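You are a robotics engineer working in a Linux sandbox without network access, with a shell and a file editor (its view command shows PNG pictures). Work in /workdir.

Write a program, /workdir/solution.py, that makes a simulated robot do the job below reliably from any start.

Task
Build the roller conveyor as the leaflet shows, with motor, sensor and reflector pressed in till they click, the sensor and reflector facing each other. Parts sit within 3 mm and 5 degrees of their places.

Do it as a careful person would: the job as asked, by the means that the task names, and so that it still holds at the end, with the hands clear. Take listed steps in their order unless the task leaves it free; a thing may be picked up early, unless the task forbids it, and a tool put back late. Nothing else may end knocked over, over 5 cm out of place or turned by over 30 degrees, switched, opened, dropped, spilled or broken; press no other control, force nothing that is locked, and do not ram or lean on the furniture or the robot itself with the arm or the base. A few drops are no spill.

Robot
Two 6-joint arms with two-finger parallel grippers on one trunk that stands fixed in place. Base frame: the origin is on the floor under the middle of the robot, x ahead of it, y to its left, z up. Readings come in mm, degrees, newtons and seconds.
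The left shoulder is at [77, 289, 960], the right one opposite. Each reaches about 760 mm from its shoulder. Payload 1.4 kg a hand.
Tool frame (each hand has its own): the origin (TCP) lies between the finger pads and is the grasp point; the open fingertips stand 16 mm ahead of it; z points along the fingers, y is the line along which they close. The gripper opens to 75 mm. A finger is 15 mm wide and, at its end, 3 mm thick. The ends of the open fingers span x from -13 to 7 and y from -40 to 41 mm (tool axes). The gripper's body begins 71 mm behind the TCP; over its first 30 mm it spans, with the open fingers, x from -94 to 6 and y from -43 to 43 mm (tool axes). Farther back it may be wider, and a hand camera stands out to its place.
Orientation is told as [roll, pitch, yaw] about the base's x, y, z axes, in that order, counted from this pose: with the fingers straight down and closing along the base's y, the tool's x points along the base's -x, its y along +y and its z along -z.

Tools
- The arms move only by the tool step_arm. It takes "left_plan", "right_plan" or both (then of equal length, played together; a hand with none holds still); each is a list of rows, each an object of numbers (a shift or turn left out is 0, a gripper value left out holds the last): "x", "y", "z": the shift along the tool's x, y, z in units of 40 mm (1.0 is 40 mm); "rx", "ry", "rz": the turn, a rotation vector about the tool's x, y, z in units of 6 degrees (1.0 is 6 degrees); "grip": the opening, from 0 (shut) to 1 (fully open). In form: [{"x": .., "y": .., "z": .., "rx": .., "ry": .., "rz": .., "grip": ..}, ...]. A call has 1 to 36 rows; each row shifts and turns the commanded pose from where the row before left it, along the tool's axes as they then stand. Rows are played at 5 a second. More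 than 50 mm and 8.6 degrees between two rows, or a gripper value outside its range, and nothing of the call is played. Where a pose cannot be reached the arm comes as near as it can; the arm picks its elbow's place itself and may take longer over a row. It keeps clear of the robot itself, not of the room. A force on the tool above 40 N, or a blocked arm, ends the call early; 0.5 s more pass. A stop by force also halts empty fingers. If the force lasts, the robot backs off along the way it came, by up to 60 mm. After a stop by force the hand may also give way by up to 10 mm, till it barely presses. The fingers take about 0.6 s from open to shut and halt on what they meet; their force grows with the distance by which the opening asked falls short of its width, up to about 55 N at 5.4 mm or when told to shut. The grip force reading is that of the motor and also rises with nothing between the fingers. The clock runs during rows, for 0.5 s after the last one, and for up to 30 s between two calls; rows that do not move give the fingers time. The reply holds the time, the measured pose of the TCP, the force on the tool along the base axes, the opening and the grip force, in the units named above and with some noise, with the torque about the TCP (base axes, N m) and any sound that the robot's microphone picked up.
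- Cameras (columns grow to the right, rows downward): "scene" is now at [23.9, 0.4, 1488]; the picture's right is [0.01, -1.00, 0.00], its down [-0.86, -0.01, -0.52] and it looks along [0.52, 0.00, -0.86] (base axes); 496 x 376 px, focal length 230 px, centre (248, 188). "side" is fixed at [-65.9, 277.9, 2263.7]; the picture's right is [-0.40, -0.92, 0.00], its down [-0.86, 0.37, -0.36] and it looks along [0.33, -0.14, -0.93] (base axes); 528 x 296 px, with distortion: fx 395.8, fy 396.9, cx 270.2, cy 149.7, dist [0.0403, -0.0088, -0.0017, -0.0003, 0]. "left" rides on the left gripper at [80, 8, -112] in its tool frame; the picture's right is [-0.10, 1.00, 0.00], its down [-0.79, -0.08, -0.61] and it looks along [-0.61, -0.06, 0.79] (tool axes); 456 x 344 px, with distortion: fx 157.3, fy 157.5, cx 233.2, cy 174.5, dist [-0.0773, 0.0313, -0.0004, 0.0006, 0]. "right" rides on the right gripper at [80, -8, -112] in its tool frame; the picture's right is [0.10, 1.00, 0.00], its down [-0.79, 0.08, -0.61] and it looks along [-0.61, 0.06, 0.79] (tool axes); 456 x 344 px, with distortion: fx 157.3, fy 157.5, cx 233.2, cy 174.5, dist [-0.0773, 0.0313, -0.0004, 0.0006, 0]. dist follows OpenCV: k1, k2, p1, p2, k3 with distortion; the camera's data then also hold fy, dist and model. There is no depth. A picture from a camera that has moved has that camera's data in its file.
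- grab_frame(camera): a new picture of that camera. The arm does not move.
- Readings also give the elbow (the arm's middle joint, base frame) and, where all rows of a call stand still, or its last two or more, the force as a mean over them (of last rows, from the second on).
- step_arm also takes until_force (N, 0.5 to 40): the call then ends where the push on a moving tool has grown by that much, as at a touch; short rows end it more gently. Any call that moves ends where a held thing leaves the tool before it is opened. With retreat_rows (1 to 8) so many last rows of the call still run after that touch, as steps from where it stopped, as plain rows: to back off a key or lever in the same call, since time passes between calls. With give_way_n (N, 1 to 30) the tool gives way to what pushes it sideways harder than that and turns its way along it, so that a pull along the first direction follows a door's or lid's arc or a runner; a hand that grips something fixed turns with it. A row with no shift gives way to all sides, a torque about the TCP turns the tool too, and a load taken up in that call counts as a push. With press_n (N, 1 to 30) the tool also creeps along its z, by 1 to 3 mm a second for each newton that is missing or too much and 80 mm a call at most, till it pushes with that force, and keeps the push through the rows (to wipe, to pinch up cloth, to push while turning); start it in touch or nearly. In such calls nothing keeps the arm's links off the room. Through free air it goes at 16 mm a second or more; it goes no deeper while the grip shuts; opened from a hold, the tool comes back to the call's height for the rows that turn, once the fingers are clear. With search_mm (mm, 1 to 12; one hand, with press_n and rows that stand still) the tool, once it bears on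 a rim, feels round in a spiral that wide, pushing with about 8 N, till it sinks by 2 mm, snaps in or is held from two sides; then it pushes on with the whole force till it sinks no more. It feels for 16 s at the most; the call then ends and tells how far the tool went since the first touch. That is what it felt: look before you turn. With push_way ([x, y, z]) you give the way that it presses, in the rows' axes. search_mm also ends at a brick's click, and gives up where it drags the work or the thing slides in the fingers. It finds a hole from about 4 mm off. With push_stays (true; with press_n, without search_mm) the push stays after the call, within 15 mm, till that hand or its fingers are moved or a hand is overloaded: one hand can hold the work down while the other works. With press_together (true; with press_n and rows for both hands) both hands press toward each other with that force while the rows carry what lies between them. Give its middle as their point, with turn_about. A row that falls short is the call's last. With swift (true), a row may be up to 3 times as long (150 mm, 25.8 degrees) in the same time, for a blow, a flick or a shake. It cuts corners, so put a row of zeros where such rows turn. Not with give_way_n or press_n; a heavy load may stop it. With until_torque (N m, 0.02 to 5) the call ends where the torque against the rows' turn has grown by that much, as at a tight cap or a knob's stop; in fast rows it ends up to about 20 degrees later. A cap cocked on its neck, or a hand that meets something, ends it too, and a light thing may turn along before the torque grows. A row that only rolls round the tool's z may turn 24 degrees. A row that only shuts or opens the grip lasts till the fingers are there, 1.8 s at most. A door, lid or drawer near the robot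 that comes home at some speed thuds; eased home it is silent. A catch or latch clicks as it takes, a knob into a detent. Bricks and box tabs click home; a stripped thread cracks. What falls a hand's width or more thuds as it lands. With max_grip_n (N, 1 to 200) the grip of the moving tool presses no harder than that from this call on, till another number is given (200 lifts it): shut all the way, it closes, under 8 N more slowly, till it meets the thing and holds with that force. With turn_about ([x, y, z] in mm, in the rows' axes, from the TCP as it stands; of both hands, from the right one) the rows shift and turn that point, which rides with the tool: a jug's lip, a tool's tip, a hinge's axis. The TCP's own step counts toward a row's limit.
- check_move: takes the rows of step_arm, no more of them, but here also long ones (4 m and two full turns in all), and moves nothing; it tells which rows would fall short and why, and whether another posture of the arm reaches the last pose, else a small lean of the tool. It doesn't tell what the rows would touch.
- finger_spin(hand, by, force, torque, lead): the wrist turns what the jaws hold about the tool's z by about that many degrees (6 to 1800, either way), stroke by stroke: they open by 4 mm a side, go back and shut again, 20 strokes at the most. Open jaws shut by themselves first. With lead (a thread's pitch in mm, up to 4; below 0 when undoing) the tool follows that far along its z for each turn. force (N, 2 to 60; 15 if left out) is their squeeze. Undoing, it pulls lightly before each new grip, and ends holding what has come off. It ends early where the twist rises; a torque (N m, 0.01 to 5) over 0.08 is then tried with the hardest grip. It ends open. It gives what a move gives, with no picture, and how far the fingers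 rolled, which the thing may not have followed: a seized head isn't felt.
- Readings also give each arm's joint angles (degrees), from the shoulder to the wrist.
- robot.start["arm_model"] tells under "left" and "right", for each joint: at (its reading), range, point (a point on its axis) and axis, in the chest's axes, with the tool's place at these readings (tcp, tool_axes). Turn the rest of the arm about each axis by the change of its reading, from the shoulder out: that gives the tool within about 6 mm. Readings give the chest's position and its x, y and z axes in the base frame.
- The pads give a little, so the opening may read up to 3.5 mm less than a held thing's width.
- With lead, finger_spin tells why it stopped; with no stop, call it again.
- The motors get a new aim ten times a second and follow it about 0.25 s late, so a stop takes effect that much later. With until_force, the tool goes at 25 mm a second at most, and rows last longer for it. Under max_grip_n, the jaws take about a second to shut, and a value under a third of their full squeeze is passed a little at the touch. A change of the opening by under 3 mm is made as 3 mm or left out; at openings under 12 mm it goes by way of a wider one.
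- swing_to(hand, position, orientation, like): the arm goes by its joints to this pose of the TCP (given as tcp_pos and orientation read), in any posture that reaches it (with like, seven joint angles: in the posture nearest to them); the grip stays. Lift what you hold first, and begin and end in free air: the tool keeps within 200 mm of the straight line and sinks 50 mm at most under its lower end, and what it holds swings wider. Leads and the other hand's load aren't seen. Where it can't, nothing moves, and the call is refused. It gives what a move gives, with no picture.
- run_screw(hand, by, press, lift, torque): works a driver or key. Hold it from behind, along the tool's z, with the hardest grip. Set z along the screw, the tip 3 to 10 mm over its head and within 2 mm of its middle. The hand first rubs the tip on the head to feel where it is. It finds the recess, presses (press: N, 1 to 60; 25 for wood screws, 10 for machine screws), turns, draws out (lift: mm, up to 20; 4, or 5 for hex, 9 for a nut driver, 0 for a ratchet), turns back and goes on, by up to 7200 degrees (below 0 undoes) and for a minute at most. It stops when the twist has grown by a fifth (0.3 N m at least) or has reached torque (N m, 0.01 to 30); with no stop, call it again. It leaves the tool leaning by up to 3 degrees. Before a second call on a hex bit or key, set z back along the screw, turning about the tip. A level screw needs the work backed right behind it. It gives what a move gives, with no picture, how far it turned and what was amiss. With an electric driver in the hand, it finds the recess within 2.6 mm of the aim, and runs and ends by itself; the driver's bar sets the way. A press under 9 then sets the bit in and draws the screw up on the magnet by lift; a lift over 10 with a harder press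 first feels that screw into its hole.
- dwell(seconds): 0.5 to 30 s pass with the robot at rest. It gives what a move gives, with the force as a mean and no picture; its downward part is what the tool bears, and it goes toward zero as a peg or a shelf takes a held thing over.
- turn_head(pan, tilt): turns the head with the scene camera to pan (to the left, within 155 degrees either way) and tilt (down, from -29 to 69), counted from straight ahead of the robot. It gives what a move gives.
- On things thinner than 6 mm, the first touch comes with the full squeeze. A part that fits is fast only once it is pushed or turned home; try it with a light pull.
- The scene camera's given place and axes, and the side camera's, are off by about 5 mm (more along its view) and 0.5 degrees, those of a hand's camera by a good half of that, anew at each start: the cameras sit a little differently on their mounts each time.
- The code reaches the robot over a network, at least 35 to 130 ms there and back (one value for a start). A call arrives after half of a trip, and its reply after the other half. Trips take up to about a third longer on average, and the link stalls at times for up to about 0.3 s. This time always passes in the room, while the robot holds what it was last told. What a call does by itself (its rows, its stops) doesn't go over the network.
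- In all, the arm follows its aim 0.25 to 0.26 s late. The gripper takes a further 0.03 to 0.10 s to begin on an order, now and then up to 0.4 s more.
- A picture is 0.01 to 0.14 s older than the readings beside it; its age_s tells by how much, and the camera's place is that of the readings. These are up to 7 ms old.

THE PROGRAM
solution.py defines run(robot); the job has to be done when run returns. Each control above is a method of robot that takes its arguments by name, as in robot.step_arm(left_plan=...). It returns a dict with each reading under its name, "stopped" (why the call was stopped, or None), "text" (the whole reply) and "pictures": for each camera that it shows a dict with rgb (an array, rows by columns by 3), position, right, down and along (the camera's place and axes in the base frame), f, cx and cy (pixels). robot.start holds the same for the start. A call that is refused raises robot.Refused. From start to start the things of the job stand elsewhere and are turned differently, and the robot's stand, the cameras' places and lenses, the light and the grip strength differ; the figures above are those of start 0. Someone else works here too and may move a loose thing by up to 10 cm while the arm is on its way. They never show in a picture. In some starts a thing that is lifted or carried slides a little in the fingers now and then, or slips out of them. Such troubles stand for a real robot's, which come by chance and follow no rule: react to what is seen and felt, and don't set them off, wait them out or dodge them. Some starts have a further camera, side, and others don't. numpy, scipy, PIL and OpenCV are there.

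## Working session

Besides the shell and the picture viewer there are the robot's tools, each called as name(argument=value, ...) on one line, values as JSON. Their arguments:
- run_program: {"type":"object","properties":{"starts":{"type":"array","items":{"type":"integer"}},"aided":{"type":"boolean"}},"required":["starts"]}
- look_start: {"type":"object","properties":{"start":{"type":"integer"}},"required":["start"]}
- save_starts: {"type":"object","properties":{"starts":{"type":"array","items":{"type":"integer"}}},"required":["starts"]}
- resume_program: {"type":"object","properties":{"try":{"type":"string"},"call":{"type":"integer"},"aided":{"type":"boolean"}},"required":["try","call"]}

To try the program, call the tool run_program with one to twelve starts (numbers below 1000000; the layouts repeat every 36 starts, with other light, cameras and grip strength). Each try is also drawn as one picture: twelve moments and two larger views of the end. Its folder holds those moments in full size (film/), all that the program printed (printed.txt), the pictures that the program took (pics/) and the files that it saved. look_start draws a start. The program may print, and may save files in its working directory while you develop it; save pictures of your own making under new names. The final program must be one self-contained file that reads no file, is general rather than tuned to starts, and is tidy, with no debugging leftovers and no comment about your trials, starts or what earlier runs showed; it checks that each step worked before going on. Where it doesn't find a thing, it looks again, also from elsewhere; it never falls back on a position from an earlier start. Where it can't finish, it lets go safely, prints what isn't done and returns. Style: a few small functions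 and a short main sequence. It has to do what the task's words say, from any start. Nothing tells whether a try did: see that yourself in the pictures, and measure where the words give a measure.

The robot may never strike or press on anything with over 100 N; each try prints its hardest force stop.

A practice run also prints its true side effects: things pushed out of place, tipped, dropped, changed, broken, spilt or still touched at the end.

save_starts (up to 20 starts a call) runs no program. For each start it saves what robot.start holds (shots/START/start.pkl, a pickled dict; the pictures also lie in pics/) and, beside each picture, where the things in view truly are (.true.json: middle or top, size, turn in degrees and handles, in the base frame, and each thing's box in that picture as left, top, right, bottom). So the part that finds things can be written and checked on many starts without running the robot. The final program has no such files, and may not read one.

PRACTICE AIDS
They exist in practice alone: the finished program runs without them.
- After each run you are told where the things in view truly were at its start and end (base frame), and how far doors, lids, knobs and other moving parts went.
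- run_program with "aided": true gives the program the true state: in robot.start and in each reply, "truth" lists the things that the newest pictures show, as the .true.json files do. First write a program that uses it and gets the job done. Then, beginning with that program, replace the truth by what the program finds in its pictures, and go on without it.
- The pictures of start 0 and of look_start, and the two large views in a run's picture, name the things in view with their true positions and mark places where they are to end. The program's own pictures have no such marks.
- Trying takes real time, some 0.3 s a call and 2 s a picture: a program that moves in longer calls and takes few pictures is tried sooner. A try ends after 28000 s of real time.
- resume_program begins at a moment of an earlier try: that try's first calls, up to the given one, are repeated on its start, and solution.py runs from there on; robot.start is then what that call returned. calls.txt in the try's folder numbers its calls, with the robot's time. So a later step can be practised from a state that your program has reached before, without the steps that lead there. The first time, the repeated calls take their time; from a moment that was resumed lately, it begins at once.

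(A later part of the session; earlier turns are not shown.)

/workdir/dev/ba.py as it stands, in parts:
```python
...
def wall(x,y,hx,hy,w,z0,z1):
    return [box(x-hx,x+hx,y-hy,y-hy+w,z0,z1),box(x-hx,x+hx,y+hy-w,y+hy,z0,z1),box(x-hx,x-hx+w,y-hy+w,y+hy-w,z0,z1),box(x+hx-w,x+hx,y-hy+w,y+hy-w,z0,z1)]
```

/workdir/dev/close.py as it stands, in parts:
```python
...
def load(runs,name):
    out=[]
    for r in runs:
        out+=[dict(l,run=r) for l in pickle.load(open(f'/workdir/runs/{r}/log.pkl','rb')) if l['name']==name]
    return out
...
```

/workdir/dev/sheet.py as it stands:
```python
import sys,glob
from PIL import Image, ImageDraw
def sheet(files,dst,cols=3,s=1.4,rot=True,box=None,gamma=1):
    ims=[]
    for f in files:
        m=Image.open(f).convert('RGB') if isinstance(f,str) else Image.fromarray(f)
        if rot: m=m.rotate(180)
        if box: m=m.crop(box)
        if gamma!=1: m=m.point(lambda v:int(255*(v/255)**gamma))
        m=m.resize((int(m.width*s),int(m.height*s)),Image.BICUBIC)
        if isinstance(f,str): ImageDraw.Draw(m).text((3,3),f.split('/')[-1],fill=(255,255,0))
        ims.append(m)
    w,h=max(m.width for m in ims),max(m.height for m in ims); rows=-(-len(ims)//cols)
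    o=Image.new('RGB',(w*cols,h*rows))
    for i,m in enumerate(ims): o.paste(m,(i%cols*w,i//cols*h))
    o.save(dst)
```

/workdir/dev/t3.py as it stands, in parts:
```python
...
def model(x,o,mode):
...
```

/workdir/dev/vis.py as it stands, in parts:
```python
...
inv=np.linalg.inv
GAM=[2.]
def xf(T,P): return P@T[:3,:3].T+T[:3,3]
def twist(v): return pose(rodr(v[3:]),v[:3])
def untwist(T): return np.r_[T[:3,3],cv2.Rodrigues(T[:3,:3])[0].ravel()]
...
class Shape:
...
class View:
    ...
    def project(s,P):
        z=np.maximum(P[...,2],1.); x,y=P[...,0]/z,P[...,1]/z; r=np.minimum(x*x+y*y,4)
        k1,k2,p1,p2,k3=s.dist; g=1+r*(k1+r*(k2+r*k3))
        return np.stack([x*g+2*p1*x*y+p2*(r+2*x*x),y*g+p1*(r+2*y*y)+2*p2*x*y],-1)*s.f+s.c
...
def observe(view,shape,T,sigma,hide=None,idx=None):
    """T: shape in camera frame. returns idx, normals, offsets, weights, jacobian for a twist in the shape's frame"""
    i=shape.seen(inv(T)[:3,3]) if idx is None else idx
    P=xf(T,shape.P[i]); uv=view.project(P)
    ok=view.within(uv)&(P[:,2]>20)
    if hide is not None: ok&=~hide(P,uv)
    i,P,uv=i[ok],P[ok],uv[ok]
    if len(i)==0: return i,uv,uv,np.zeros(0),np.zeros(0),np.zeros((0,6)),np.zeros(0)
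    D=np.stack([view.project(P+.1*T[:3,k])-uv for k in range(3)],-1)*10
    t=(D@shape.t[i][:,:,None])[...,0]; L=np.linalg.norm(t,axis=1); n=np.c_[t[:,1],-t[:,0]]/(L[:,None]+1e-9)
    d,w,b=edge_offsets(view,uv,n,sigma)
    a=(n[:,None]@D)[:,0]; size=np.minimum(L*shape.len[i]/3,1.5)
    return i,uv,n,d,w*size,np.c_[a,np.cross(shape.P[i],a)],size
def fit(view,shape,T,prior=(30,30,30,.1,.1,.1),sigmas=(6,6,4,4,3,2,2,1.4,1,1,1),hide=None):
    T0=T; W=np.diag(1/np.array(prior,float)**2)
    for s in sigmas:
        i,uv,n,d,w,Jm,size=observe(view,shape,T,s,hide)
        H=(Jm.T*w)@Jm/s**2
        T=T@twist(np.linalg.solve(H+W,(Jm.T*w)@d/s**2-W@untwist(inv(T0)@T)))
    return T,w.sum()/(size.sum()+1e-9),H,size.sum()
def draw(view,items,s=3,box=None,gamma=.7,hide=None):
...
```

```bash
cd /workdir; cat > dev/t4.py <<'E'
import sys,pickle; sys.path.insert(0,'/workdir/dev')
exec(open('/workdir/dev/t3.py').read().split("for mode in [")[0])
from sheet import sheet
S=[box(-140,140,-105,105,2.5,10)]+[cyl(a*80,b*61,2.5,10,22.6,n=8) for a in(1,-1) for b in(1,-1)]
for b in(1,-1): S+=wall(40,b*88,10.55,10.55,3,10,22.2)
S+=wall(-80,0,17.6,23.7,2.4,10,14.6)
bed=Shape(S)
for st,h,mode in [(0,'left','gd'),(2,'right','gd'),(30,'right','gd')]:
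    L=[l for l in pickle.load(open(f'/workdir/runs/009_start{st}/log.pkl','rb'))[1:] if l['h']==h]
    S=[o for o in O if (o['st'],o['h'])==(st,h)]
    for l,o in zip(L,S): o['v']=View(l['pic'])
    for it in range(3):
        def res(x): return np.concatenate([np.linalg.cholesky(o['H']+1e-6*np.eye(6)).T@untwist(inv(o['T'])@model(x,o,mode))*.7 for o in S]+[x/sig])
        r=least_squares(res,np.zeros(33),loss='soft_l1',f_scale=2); print(r.cost)
        for o in S: o['T'],o['q'],o['H'],_=fit(o['v'],bed,model(r.x,o,mode),sigmas=(1.5,1,1,1,1),hide=grip_hide)
    for o in S[:12]:
        a=inv(o['T'])@inv(o['X']); b=inv(model(r.x,o,mode))@inv(o['X']); e=untwist(inv(model(r.x,o,mode))@o['T'])
        print('%.2f'%o['q'],'tcp',a[:3,3]-b[:3,3],'bed',e[:3],np.degrees(e[3:]),o['qm'].round())
sheet([draw(o['v'],[(bed,model(r.x,o,mode))],2,(0,0,456,240),.6,grip_hide) for o in S[:6]],'/workdir/view/a.png',2,1)
E
python3 dev/t4.py
```

```text
[ 0.    9.85  6.32  0.61  0.   -0.  ] [0.   2.28 0.26 0.26 0.16 0.01]
261.3370033366508
257.05565359472155
257.3659369152614
0.74 tcp [-0.05 -1.5  -1.05] bed [ 0.89 -0.69  0.43] [-0.75 -0.26 -0.08] [ 32.  19. 101.  52.  71. -48.]
0.86 tcp [ 1.19  0.79 -0.19] bed [ 0.18  0.05 -0.1 ] [ 0.38 -0.57  0.12] [ 34.  50.  57.  53.  65. -13.]
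0.84 tcp [ 2.62 -2.12 -0.42] bed [-0.81  1.12  0.55] [-0.42 -0.78 -0.07] [ 42.  40.  75.  62.  84. -59.]
0.82 tcp [ 0.12 -0.02 -0.28] bed [-0.01 -0.08  0.29] [-0.04 -0.04  0.01] [31. 40. 75. 51. 88. 76.]
0.86 tcp [0.24 0.19 0.08] bed [ 0.87 -1.03 -0.17] [-0.29 -0.35 -0.29] [32. 46. 58. 62. 72. 22.]
0.78 tcp [ 0.61 -1.47  0.19] bed [-0.02  0.36 -0.45] [-0.33 -0.18  0.01] [ 48.  41.  59.  68. 111.  18.]
0.70 tcp [-0.1   0.63 -1.99] bed [-1.23  0.    1.13] [0.17 0.45 0.08] [ 21.   4. 123.  25.  73.  16.]
0.76 tcp [-0.33  0.79  0.61] bed [ 0.24 -0.34 -0.62] [0.18 0.04 0.02] [ 34.  18. 112.  24.  85. -64.]
0.75 tcp [ 0.29 -2.65 -3.46] bed [ 0.2  -1.17  1.92] [-1.13 -0.11 -0.09] [ 35.   3. 115.  35.  77. -36.]
0.86 tcp [ 0.49 -0.52  0.32] bed [-0.47  0.05 -0.25] [-0.13 -0.02 -0.08] [25. 47. 52. 63. 70. 35.]
0.78 tcp [-0.78 -0.27 -1.05] bed [ 1.53 -0.89  0.55] [-0.37 -0.16 -0.18] [ 33.  10. 121.  20.  80.  67.]
0.84 tcp [ 0.63  0.31 -0.04] bed [ 0.14 -0.52  0.19] [-0.09 -0.24  0.13] [29. 23. 94. 30. 80. 28.]
242.81842582593265
230.6628695220196
230.22183313725947
0.76 tcp [-0.08 -2.33 -0.13] bed [-0.11  0.26  0.03] [-0.64  0.06  0.02] [ 34.   8. 115.  25.  99.  65.]
0.81 tcp [-2.46 -4.33 -2.32] bed [0.35 0.07 2.08] [-1.22  0.61 -0.07] [ 52.  24.  89.  43. 105. -39.]
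0.77 tcp [-1.2  -3.32 -0.61] bed [0.3  1.65 0.52] [-0.6   0.33 -0.15] [ 48.  31.  85.  41.  88. -72.]
0.84 tcp [ 1.68 -1.95 -1.51] bed [0.09 0.43 0.93] [-0.47 -0.54 -0.01] [35. 37. 69. 63. 82. 63.]
0.74 tcp [-1.07 -2.93 -0.79] bed [-0.04  0.21  0.35] [-0.57  0.18  0.34] [ 43.  12.  99.  58.  76. -76.]
0.84 tcp [ 0.95  0.28 -2.67] bed [0.88 0.47 2.02] [ 0.37 -0.71  0.23] [30. 48. 59. 69. 70. 32.]
0.68 tcp [-0.64  0.32  0.15] bed [0.35 0.52 0.37] [0.35 0.06 0.09] [ 50.  39.  71.  69. 109.  33.]
0.82 tcp [-1.03 -6.05 -4.89] bed [0.6  0.02 3.11] [-1.77  0.18 -0.2 ] [ 59.  55.  38.  72. 113. -20.]
0.84 tcp [ 1.15 -1.9  -0.78] bed [-0.06 -1.21  0.3 ] [-0.73 -0.3   0.3 ] [ 42.  42.  54.  75. 105.   6.]
0.83 tcp [-0.96 -1.32 -0.86] bed [0.23 0.35 0.84] [-0.49  0.37 -0.13] [ 53.  33.  94.  30. 106. -47.]
0.73 tcp [-0.42 -2.92 -1.54] bed [ 0.16  0.2  -0.43] [-0.98 -0.04  0.19] [ 49.  17. 108.  33.  97.  67.]
0.76 tcp [-0.35 -0.97 -1.08] bed [-1.39 -0.94  0.3 ] [-0.56  0.51  0.  ] [ 56.  35.  70.  57. 111.  32.]
863.1278838632991
316.7244515124554
313.90752477020965
0.81 tcp [ 0.06 -0.96 -1.92] bed [-0.3  -0.21  1.08] [-0.53 -0.03  0.19] [ 64.   6. 134.   7.  94. -72.]
0.82 tcp [ 0.19 -0.52 -0.35] bed [ 0.13 -0.21  0.16] [-0.23 -0.12  0.07] [ 55.  16. 103.  35.  98. -40.]
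0.87 tcp [-1.64  0.79 -0.4 ] bed [-0.46 -0.76  1.11] [0.1  0.7  0.26] [ 42.  34.  71.  68.  80. -59.]
0.82 tcp [-0.59 -3.87 -0.33] bed [-0.22  2.47  0.19] [-0.4   0.24 -0.06] [ 50.  43.  52.  82.  77. -65.]
0.80 tcp [ 0.22 -2.4   0.17] bed [ 0.11  1.88 -0.43] [-0.24 -0.12 -0.07] [ 32.   4. 121.  24.  70. -49.]
0.80 tcp [ 1.13 -1.03 -0.41] bed [ 0.05 -0.25  0.03] [-0.3  -0.32  0.16] [35. 32. 71. 68. 94. 23.]
0.81 tcp [-0.91 -2.58 -0.08] bed [-0.14  0.86  0.28] [-0.49  0.31  0.08] [ 46.  32.  71.  70.  80. -68.]
0.78 tcp [ 4.59 -2.39 -3.71] bed [ 1.47  1.1  -1.34] [-0.65 -1.85 -0.31] [ 41.   2. 115.  44.  81. -10.]
0.85 tcp [-1.04 -0.4   0.06] bed [0.59 0.02 0.12] [-0.15  0.17 -0.02] [ 54.  36.  81.  44. 113. -34.]
0.84 tcp [ 0.43 -1.09 -2.3 ] bed [ 1.04 -0.06  0.65] [-0.6  -0.6  -0.11] [ 25.  11. 117.  37.  78.  55.]
0.79 tcp [-0.4  -2.54 -5.35] bed [ 0.26 -1.17  2.23] [-1.68  0.11 -0.06] [ 75.  28.  98.  38. 115. -35.]
0.76 tcp [1.01 0.2  0.22] bed [-1.35 -0.59 -0.33] [-0.22  0.12  0.25] [ 47.  22. 112.  16.  65. -65.]
```

View /workdir/view/a.png

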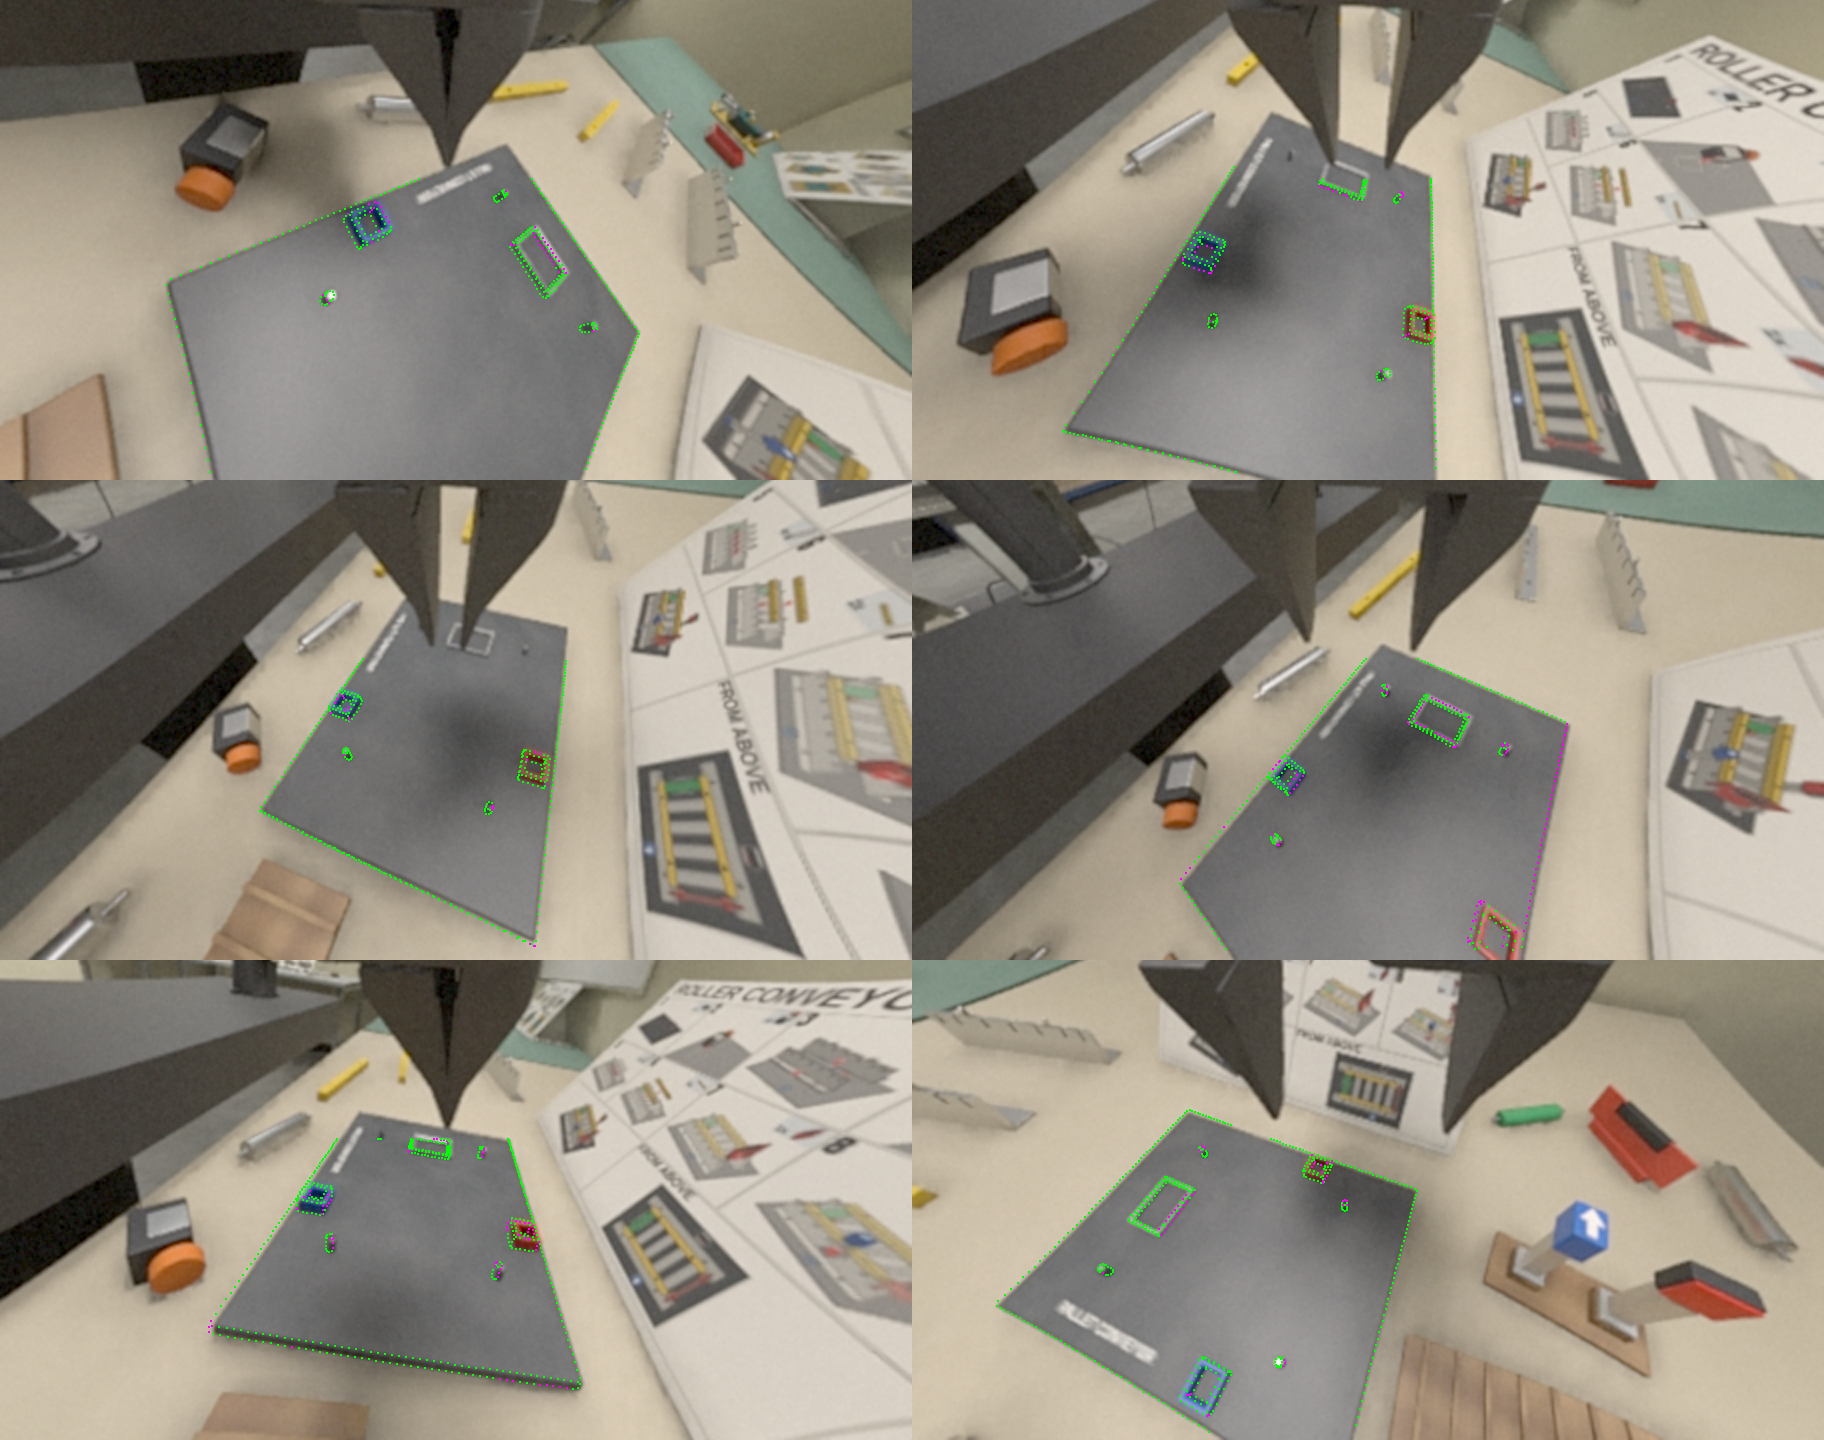

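```bash
cd /workdir; python3 - <<'E'
s=open('dev/vis.py').read()
s=s.replace("""    a=(n[:,None]@D)[:,0]; size=np.minimum(L*shape.len[i]/3,1.5)
""","""    a=(n[:,None]@D)[:,0]; span=L*shape.len[i]; size=np.minimum(span/3,1.5)
    v=inv(T)[:3,3]-shape.P[i]
    kind=np.where(((v*shape.n1[i]).sum(1)*(v*shape.n2[i]).sum(1)<0)|(shape.tag[i]<0),1,OPT['crease'])
    if sigma<3.5 and OPT['share']:
        hit=uv+d[:,None]*n; t=t/(L[:,None]+1e-9); st=np.maximum(span,2)*.7; sn=max(sigma*OPT['sn'],.5)
        across=hit@n.T-(uv*n).sum(1); along=hit@t.T-(uv*t).sum(1)
        rival=kind*span/(2.507*st)*np.exp(-.5*(along/st)**2-.5*(across/sn)**2)*(n@n.T)**8
        own=kind*np.exp(-.5*(d/sn)**2)
        w=w*own/np.maximum(rival.sum(1),own+1e-9)
    w=w*kind**OPT['kp']; size=size*kind
""").replace("GAM=[2.]","GAM=[2.]; OPT=dict(crease=.3,share=1,sn=1,kp=0)")
s=s.replace("d,w*size,np.c_","d,w*size/kind,np.c_")
open('dev/vis.py','w').write(s)
s=open('dev/t4.py').read().split("for st,h,mode")[0]
s+='''
exec(sys.argv[1]); R=[]; C=[]
for st,h,mode in [(0,'left','gd'),(2,'right','gd'),(30,'right','gd'),(5,'left','gd'),(6,'left','gd')]:
    L=[l for l in pickle.load(open(f'/workdir/runs/009_start{st}/log.pkl','rb'))[1:] if l['h']==h]
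    S=[o for o in O if (o['st'],o['h'])==(st,h)]
    for l,o in zip(L,S): o['v']=View(l['pic'])
    x=np.zeros(33)
    for it in range(3):
        def res(x): return np.concatenate([np.linalg.cholesky(o['H']+1e-6*np.eye(6)).T@untwist(inv(o['T'])@model(x,o,mode))*.7 for o in S]+[x/sig])
        r=least_squares(res,x,loss='soft_l1',f_scale=2,max_nfev=12); x=r.x
        for o in S: o['T'],o['q'],o['H'],_=fit(o['v'],bed,model(r.x,o,mode),sigmas=(1.5,1,1,1,1,1,1),hide=grip_hide)
    C.append(r.cost)
    for o in S:
        a=inv(o['T'])@inv(o['X']); b=inv(model(r.x,o,mode))@inv(o['X']); e=untwist(inv(model(r.x,o,mode))@o['T'])
        R.append(np.r_[a[:3,3]-b[:3,3],e[:3],np.degrees(e[3:])])
R=np.array(R); print(sys.argv[1],np.round(C),'\\n mean',R.mean(0),'\\n mad ',1.48*np.median(np.abs(R),0))
'''
open('dev/t4.py','w').write(s)
E
export OMP_NUM_THREADS=1 OPENBLAS_NUM_THREADS=1
(python3 dev/t4.py "OPT.update(share=0)"; python3 dev/t4.py "OPT.update(crease=.1,sn=.7)" )& python3 dev/t4.py "OPT.update(share=1)"; python3 dev/t4.py "OPT.update(crease=.3,sn=.6,kp=1)"; wait
```

```text
[ 0.    9.85  6.32  0.61  0.   -0.  ] [0.   2.28 0.26 0.26 0.16 0.01]
OPT.update(share=0) [264. 238. 332. 305. 195.] 
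 mean [ 0.38 -0.76 -0.7   0.   -0.08  0.31 -0.26 -0.14 -0.  ] 
 mad  [0.92 1.81 0.88 0.51 0.54 0.66 0.54 0.35 0.23]
[ 0.    9.85  6.32  0.61  0.   -0.  ] [0.   2.28 0.26 0.26 0.16 0.01]
OPT.update(share=1) [229. 229. 298. 277. 179.] 
 mean [ 0.43 -0.76 -0.8  -0.   -0.1   0.37 -0.26 -0.15 -0.01] 
 mad  [1.   1.76 0.88 0.61 0.54 0.7  0.57 0.38 0.21]
[ 0.    9.85  6.32  0.61  0.   -0.  ] [0.   2.28 0.26 0.26 0.16 0.01]
OPT.update(crease=.1,sn=.7) [232. 238. 304. 278. 170.] 
 mean [ 0.4  -0.79 -0.85 -0.   -0.09  0.38 -0.27 -0.14 -0.02] 
 mad  [1.09 1.71 0.88 0.6  0.53 0.75 0.58 0.36 0.19]
[ 0.    9.85  6.32  0.61  0.   -0.  ] [0.   2.28 0.26 0.26 0.16 0.01]
OPT.update(crease=.3,sn=.6,kp=1) [221. 220. 280. 261. 166.] 
 mean [ 0.37 -0.87 -0.96 -0.04 -0.1   0.49 -0.31 -0.12 -0.  ] 
 mad  [1.17 2.   0.97 0.58 0.61 0.79 0.6  0.41 0.22]
```

```bash
cd /workdir; python3 - <<'E'
s=open('dev/t4.py').read().split("exec(sys.argv[1])")[0]
s+='''
names=['fx','fy','cx','cy','k1','k2','p1','p2']; eps=np.array([.1,.1,.1,.1,1e-3,1e-3,1e-4,1e-4]); pri=np.array([5,5,5,5,.05,.05,.003,.003])
def setp(v,x):
    if not hasattr(v,'b'): v.b=(v.f.copy(),v.c.copy(),v.dist.copy())
    v.f=v.b[0]+x[:2]; v.c=v.b[1]+x[2:4]; v.dist=v.b[2]+np.r_[x[4:],0]
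for st,h in [(0,'left'),(0,'right'),(2,'left'),(2,'right'),(30,'left'),(30,'right'),(5,'left'),(6,'left')]:
    L=[l for l in pickle.load(open(f'/workdir/runs/009_start{st}/log.pkl','rb'))[1:] if l['h']==h]
    S=[o for o in O if (o['st'],o['h'])==(st,h)]
    for l,o in zip(L,S): o['v']=View(l['pic'])
    S=[o for o in S if o['q']>.65]
    x=np.zeros(8)
    for it in range(8):
        A=np.diag(1/pri**2); b=-x/pri**2; keep=[]; ss=0; ww=0
        for o in S:
            v=o['v']; setp(v,x)
            i,uv,n,d,w,Jm,size=observe(v,bed,o['T'],1,grip_hide); P=xf(o['T'],bed.P[i]); Jp=[]
            for k in range(8): setp(v,x+np.eye(8)[k]*eps[k]); Jp.append(((v.project(P)-uv)*n).sum(1)/eps[k])
            Jp=np.array(Jp).T; ss+=w@d**2; ww+=w.sum()
            H=inv((Jm.T*w)@Jm+1e-6*np.eye(6)); C=(Jm.T*w)@Jp; g=(Jm.T*w)@d
            A+=(Jp.T*w)@Jp-C.T@H@C; b+=(Jp.T*w)@d-C.T@H@g; keep.append((H,C,g))
        dx=np.linalg.solve(A,b); x+=dx
        for o,(H,C,g) in zip(S,keep): o['T']=o['T']@twist(H@(g-C@dx))
        if it==0: r0=np.sqrt(ss/ww)
    print(st,h,v.b[0],v.b[1],v.b[2][:2],'delta',x*[1,1,1,1,100,100,1e3,1e3],'rms %.3f %.3f'%(r0,np.sqrt(ss/ww)))
print(np.sqrt(np.diag(inv(A)))*[1,1,1,1,100,100,1e3,1e3])
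'''
open('dev/t5.py','w').write(s)
E
export OMP_NUM_THREADS=1 OPENBLAS_NUM_THREADS=1; python3 dev/t5.py
```

```text
[ 0.    9.85  6.32  0.61  0.   -0.  ] [0.   2.28 0.26 0.26 0.16 0.01]
0 left [157.3 157.5] [232.7 174. ] [-0.08  0.03] delta [-0.78 -1.12  1.59 -3.15 -1.17  0.3  -6.75  2.34] rms 0.388 0.370
0 right [157.3 157.5] [232.7 174. ] [-0.08  0.03] delta [-1.   -2.26  1.25 -1.1  -0.48 -0.29 -5.14  1.82] rms 0.436 0.416
2 left [157.3 157.5] [232.7 174. ] [-0.08  0.03] delta [ -0.42  -1.06  -0.07  -4.05  -0.91   0.35 -10.36  -0.93] rms 0.409 0.392
2 right [157.3 157.5] [232.7 174. ] [-0.08  0.03] delta [-3.37 -4.35  0.59 -4.4  -0.98 -0.05 -8.48  1.01] rms 0.386 0.370
30 left [157.3 157.5] [232.7 174. ] [-0.08  0.03] delta [-0.9  -1.83 -0.06 -2.71 -0.79  0.12 -7.62 -0.08] rms 0.363 0.353
30 right [157.3 157.5] [232.7 174. ] [-0.08  0.03] delta [-1.21 -1.27  0.42 -3.08 -0.43  0.05 -5.63  1.2 ] rms 0.365 0.345
5 left [157.3 157.5] [232.7 174. ] [-0.08  0.03] delta [-1.19 -2.09 -1.1  -2.57 -1.34  0.29 -7.64 -2.06] rms 0.351 0.337
6 left [157.3 157.5] [232.7 174. ] [-0.08  0.03] delta [-0.64 -2.42 -0.23 -1.79 -0.62 -0.01 -7.35 -0.97] rms 0.393 0.370
[0.47 0.53 0.5  0.87 0.28 0.11 1.19 0.8 ]
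```

```bash
cd /workdir; python3 - <<'E'
import sys,pickle; sys.path.insert(0,'dev')
from vis import *
from sheet import sheet
L=pickle.load(open('runs/009_start6/log.pkl','rb'))[1:]
ims=[]
for h in ['left','right']:
  S=[l for l in L if l['h']==h]
  print([l['r'][h+'_grip_width'] for l in S[:6]])
  for k in ([0,2,1] if h=='left' else [4]):
    m=np.mean([l['pic']['rgb'] for l in S[k::6]],0).astype(np.uint8)
    ims.append(m)
sheet(ims,'view/a.png',2,3.6,rot=False,box=(100,145,370,344),gamma=.5)
E
```

```text
[0.0, 21.9, 11.1, 45.1, 0.0, 74.8]
[0.0, 21.9, 11.1, 45.1, 0.0, 74.6]
```

View /workdir/view/a.png

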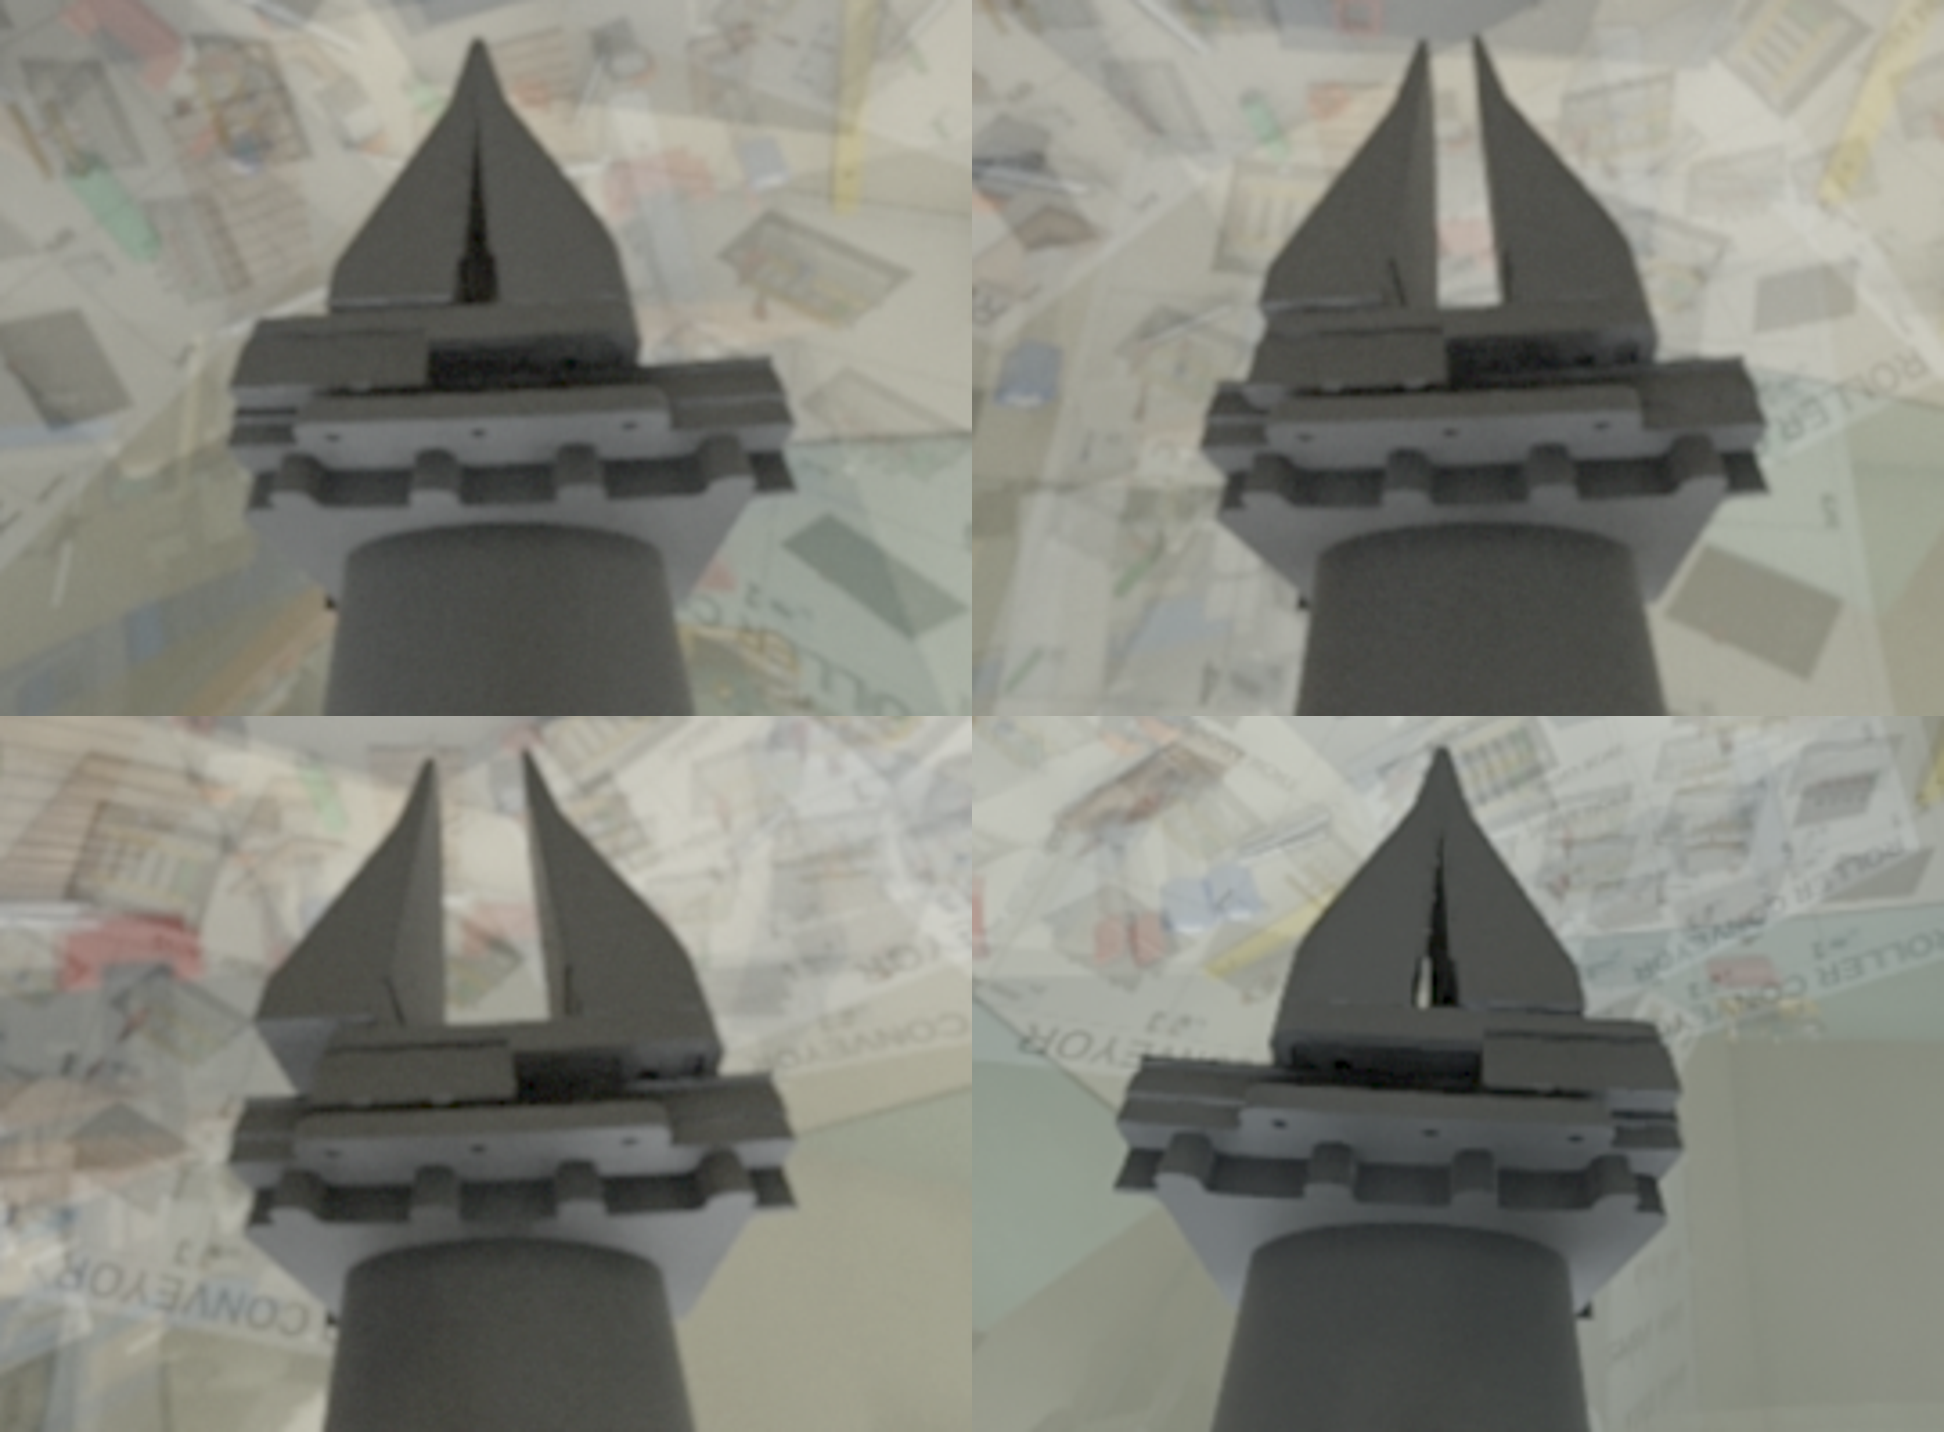

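```bash
cd /workdir; ls; ls dev runs; cat solution.py
```

```text
dev
pics
runs
shots
solution.py
start0
view
dev:
__pycache__
ba.py
close.py
kerr.pkl
kin.py
lay.py
sheet.py
t1.py
t2.py
t3.py
t4.py
t5.py
up.py
vis.py

runs:
002_start1
004_start0
005_start13
006_start13
007_start2
007_start4
008_start0
008_start13
008_start3
008_start34
009_start0
009_start2
009_start20
009_start30
009_start5
009_start6
import sys; sys.path.insert(0,'/workdir/dev')
from kin import *
import pickle,time
def run(robot):
    log=[]; rng=np.random.default_rng(int(robot.start['left_tcp_pos'][0]*10))
    K={h:Kin(robot.start,h) for h in('left','right')}
    def pic(r,h,tag):
        g=robot.grab_frame(camera=h)
        log.append(dict(h=h,tag=tag,pic=g['pictures'][h],truth=g['truth'],r={a:b for a,b in r.items() if a not in('truth','text')}))
    for h,s in(('left',1),('right',-1)):
        r=robot.swing_to(hand=h,position=[200,560*s,960],orientation=[0,0,60*s])
    r=robot.turn_head(pan=0,tilt=60); pic(r,'scene','scene')
    c=np.array([t for t in log[0]['truth'] if t['name']=='conveyor bed'][0]['centre'])
    for h,s in(('left',1),('right',-1)):
        k=K[h]; n=0
        while n<24:
            p=c+np.r_[rng.uniform(-120,40),rng.uniform(-90,90)+s*40,rng.uniform(110,200)]
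            az=np.degrees(np.arctan2(p[1]-300*s,p[0]-60))
            R=rodr([0,0,np.radians(az)])@rodr(np.radians([rng.uniform(-25,25),rng.uniform(-35,8),0]))@R_of([0,0,rng.uniform(-90,90)])
            d=R.T@(c-p)-[80,0,-112]
            if abs(np.arctan2(-d[0],d[2])-.15)>.35 or abs(d[1]/d[2])>.5: continue
            q,e=k.ik(pose(R,p),[-az*s,30,70,70,90,0])
            if e>1 or q[2]<25 or q[3]>84: continue
            try: robot.swing_to(hand=h,position=p.tolist(),orientation=o_of(R).tolist())
            except robot.Refused: continue
            n+=1
            r=robot.step_arm(**{h+'_plan':[{'grip':[1,0,.3,.15,.6,0][n%6]}]*4}); r=robot.dwell(seconds=.5)
            pic(r,h,'bed')
        robot.swing_to(hand=h,position=[200,560*s,960],orientation=[0,0,60*s])
    pickle.dump(log,open('log.pkl','wb'))
```

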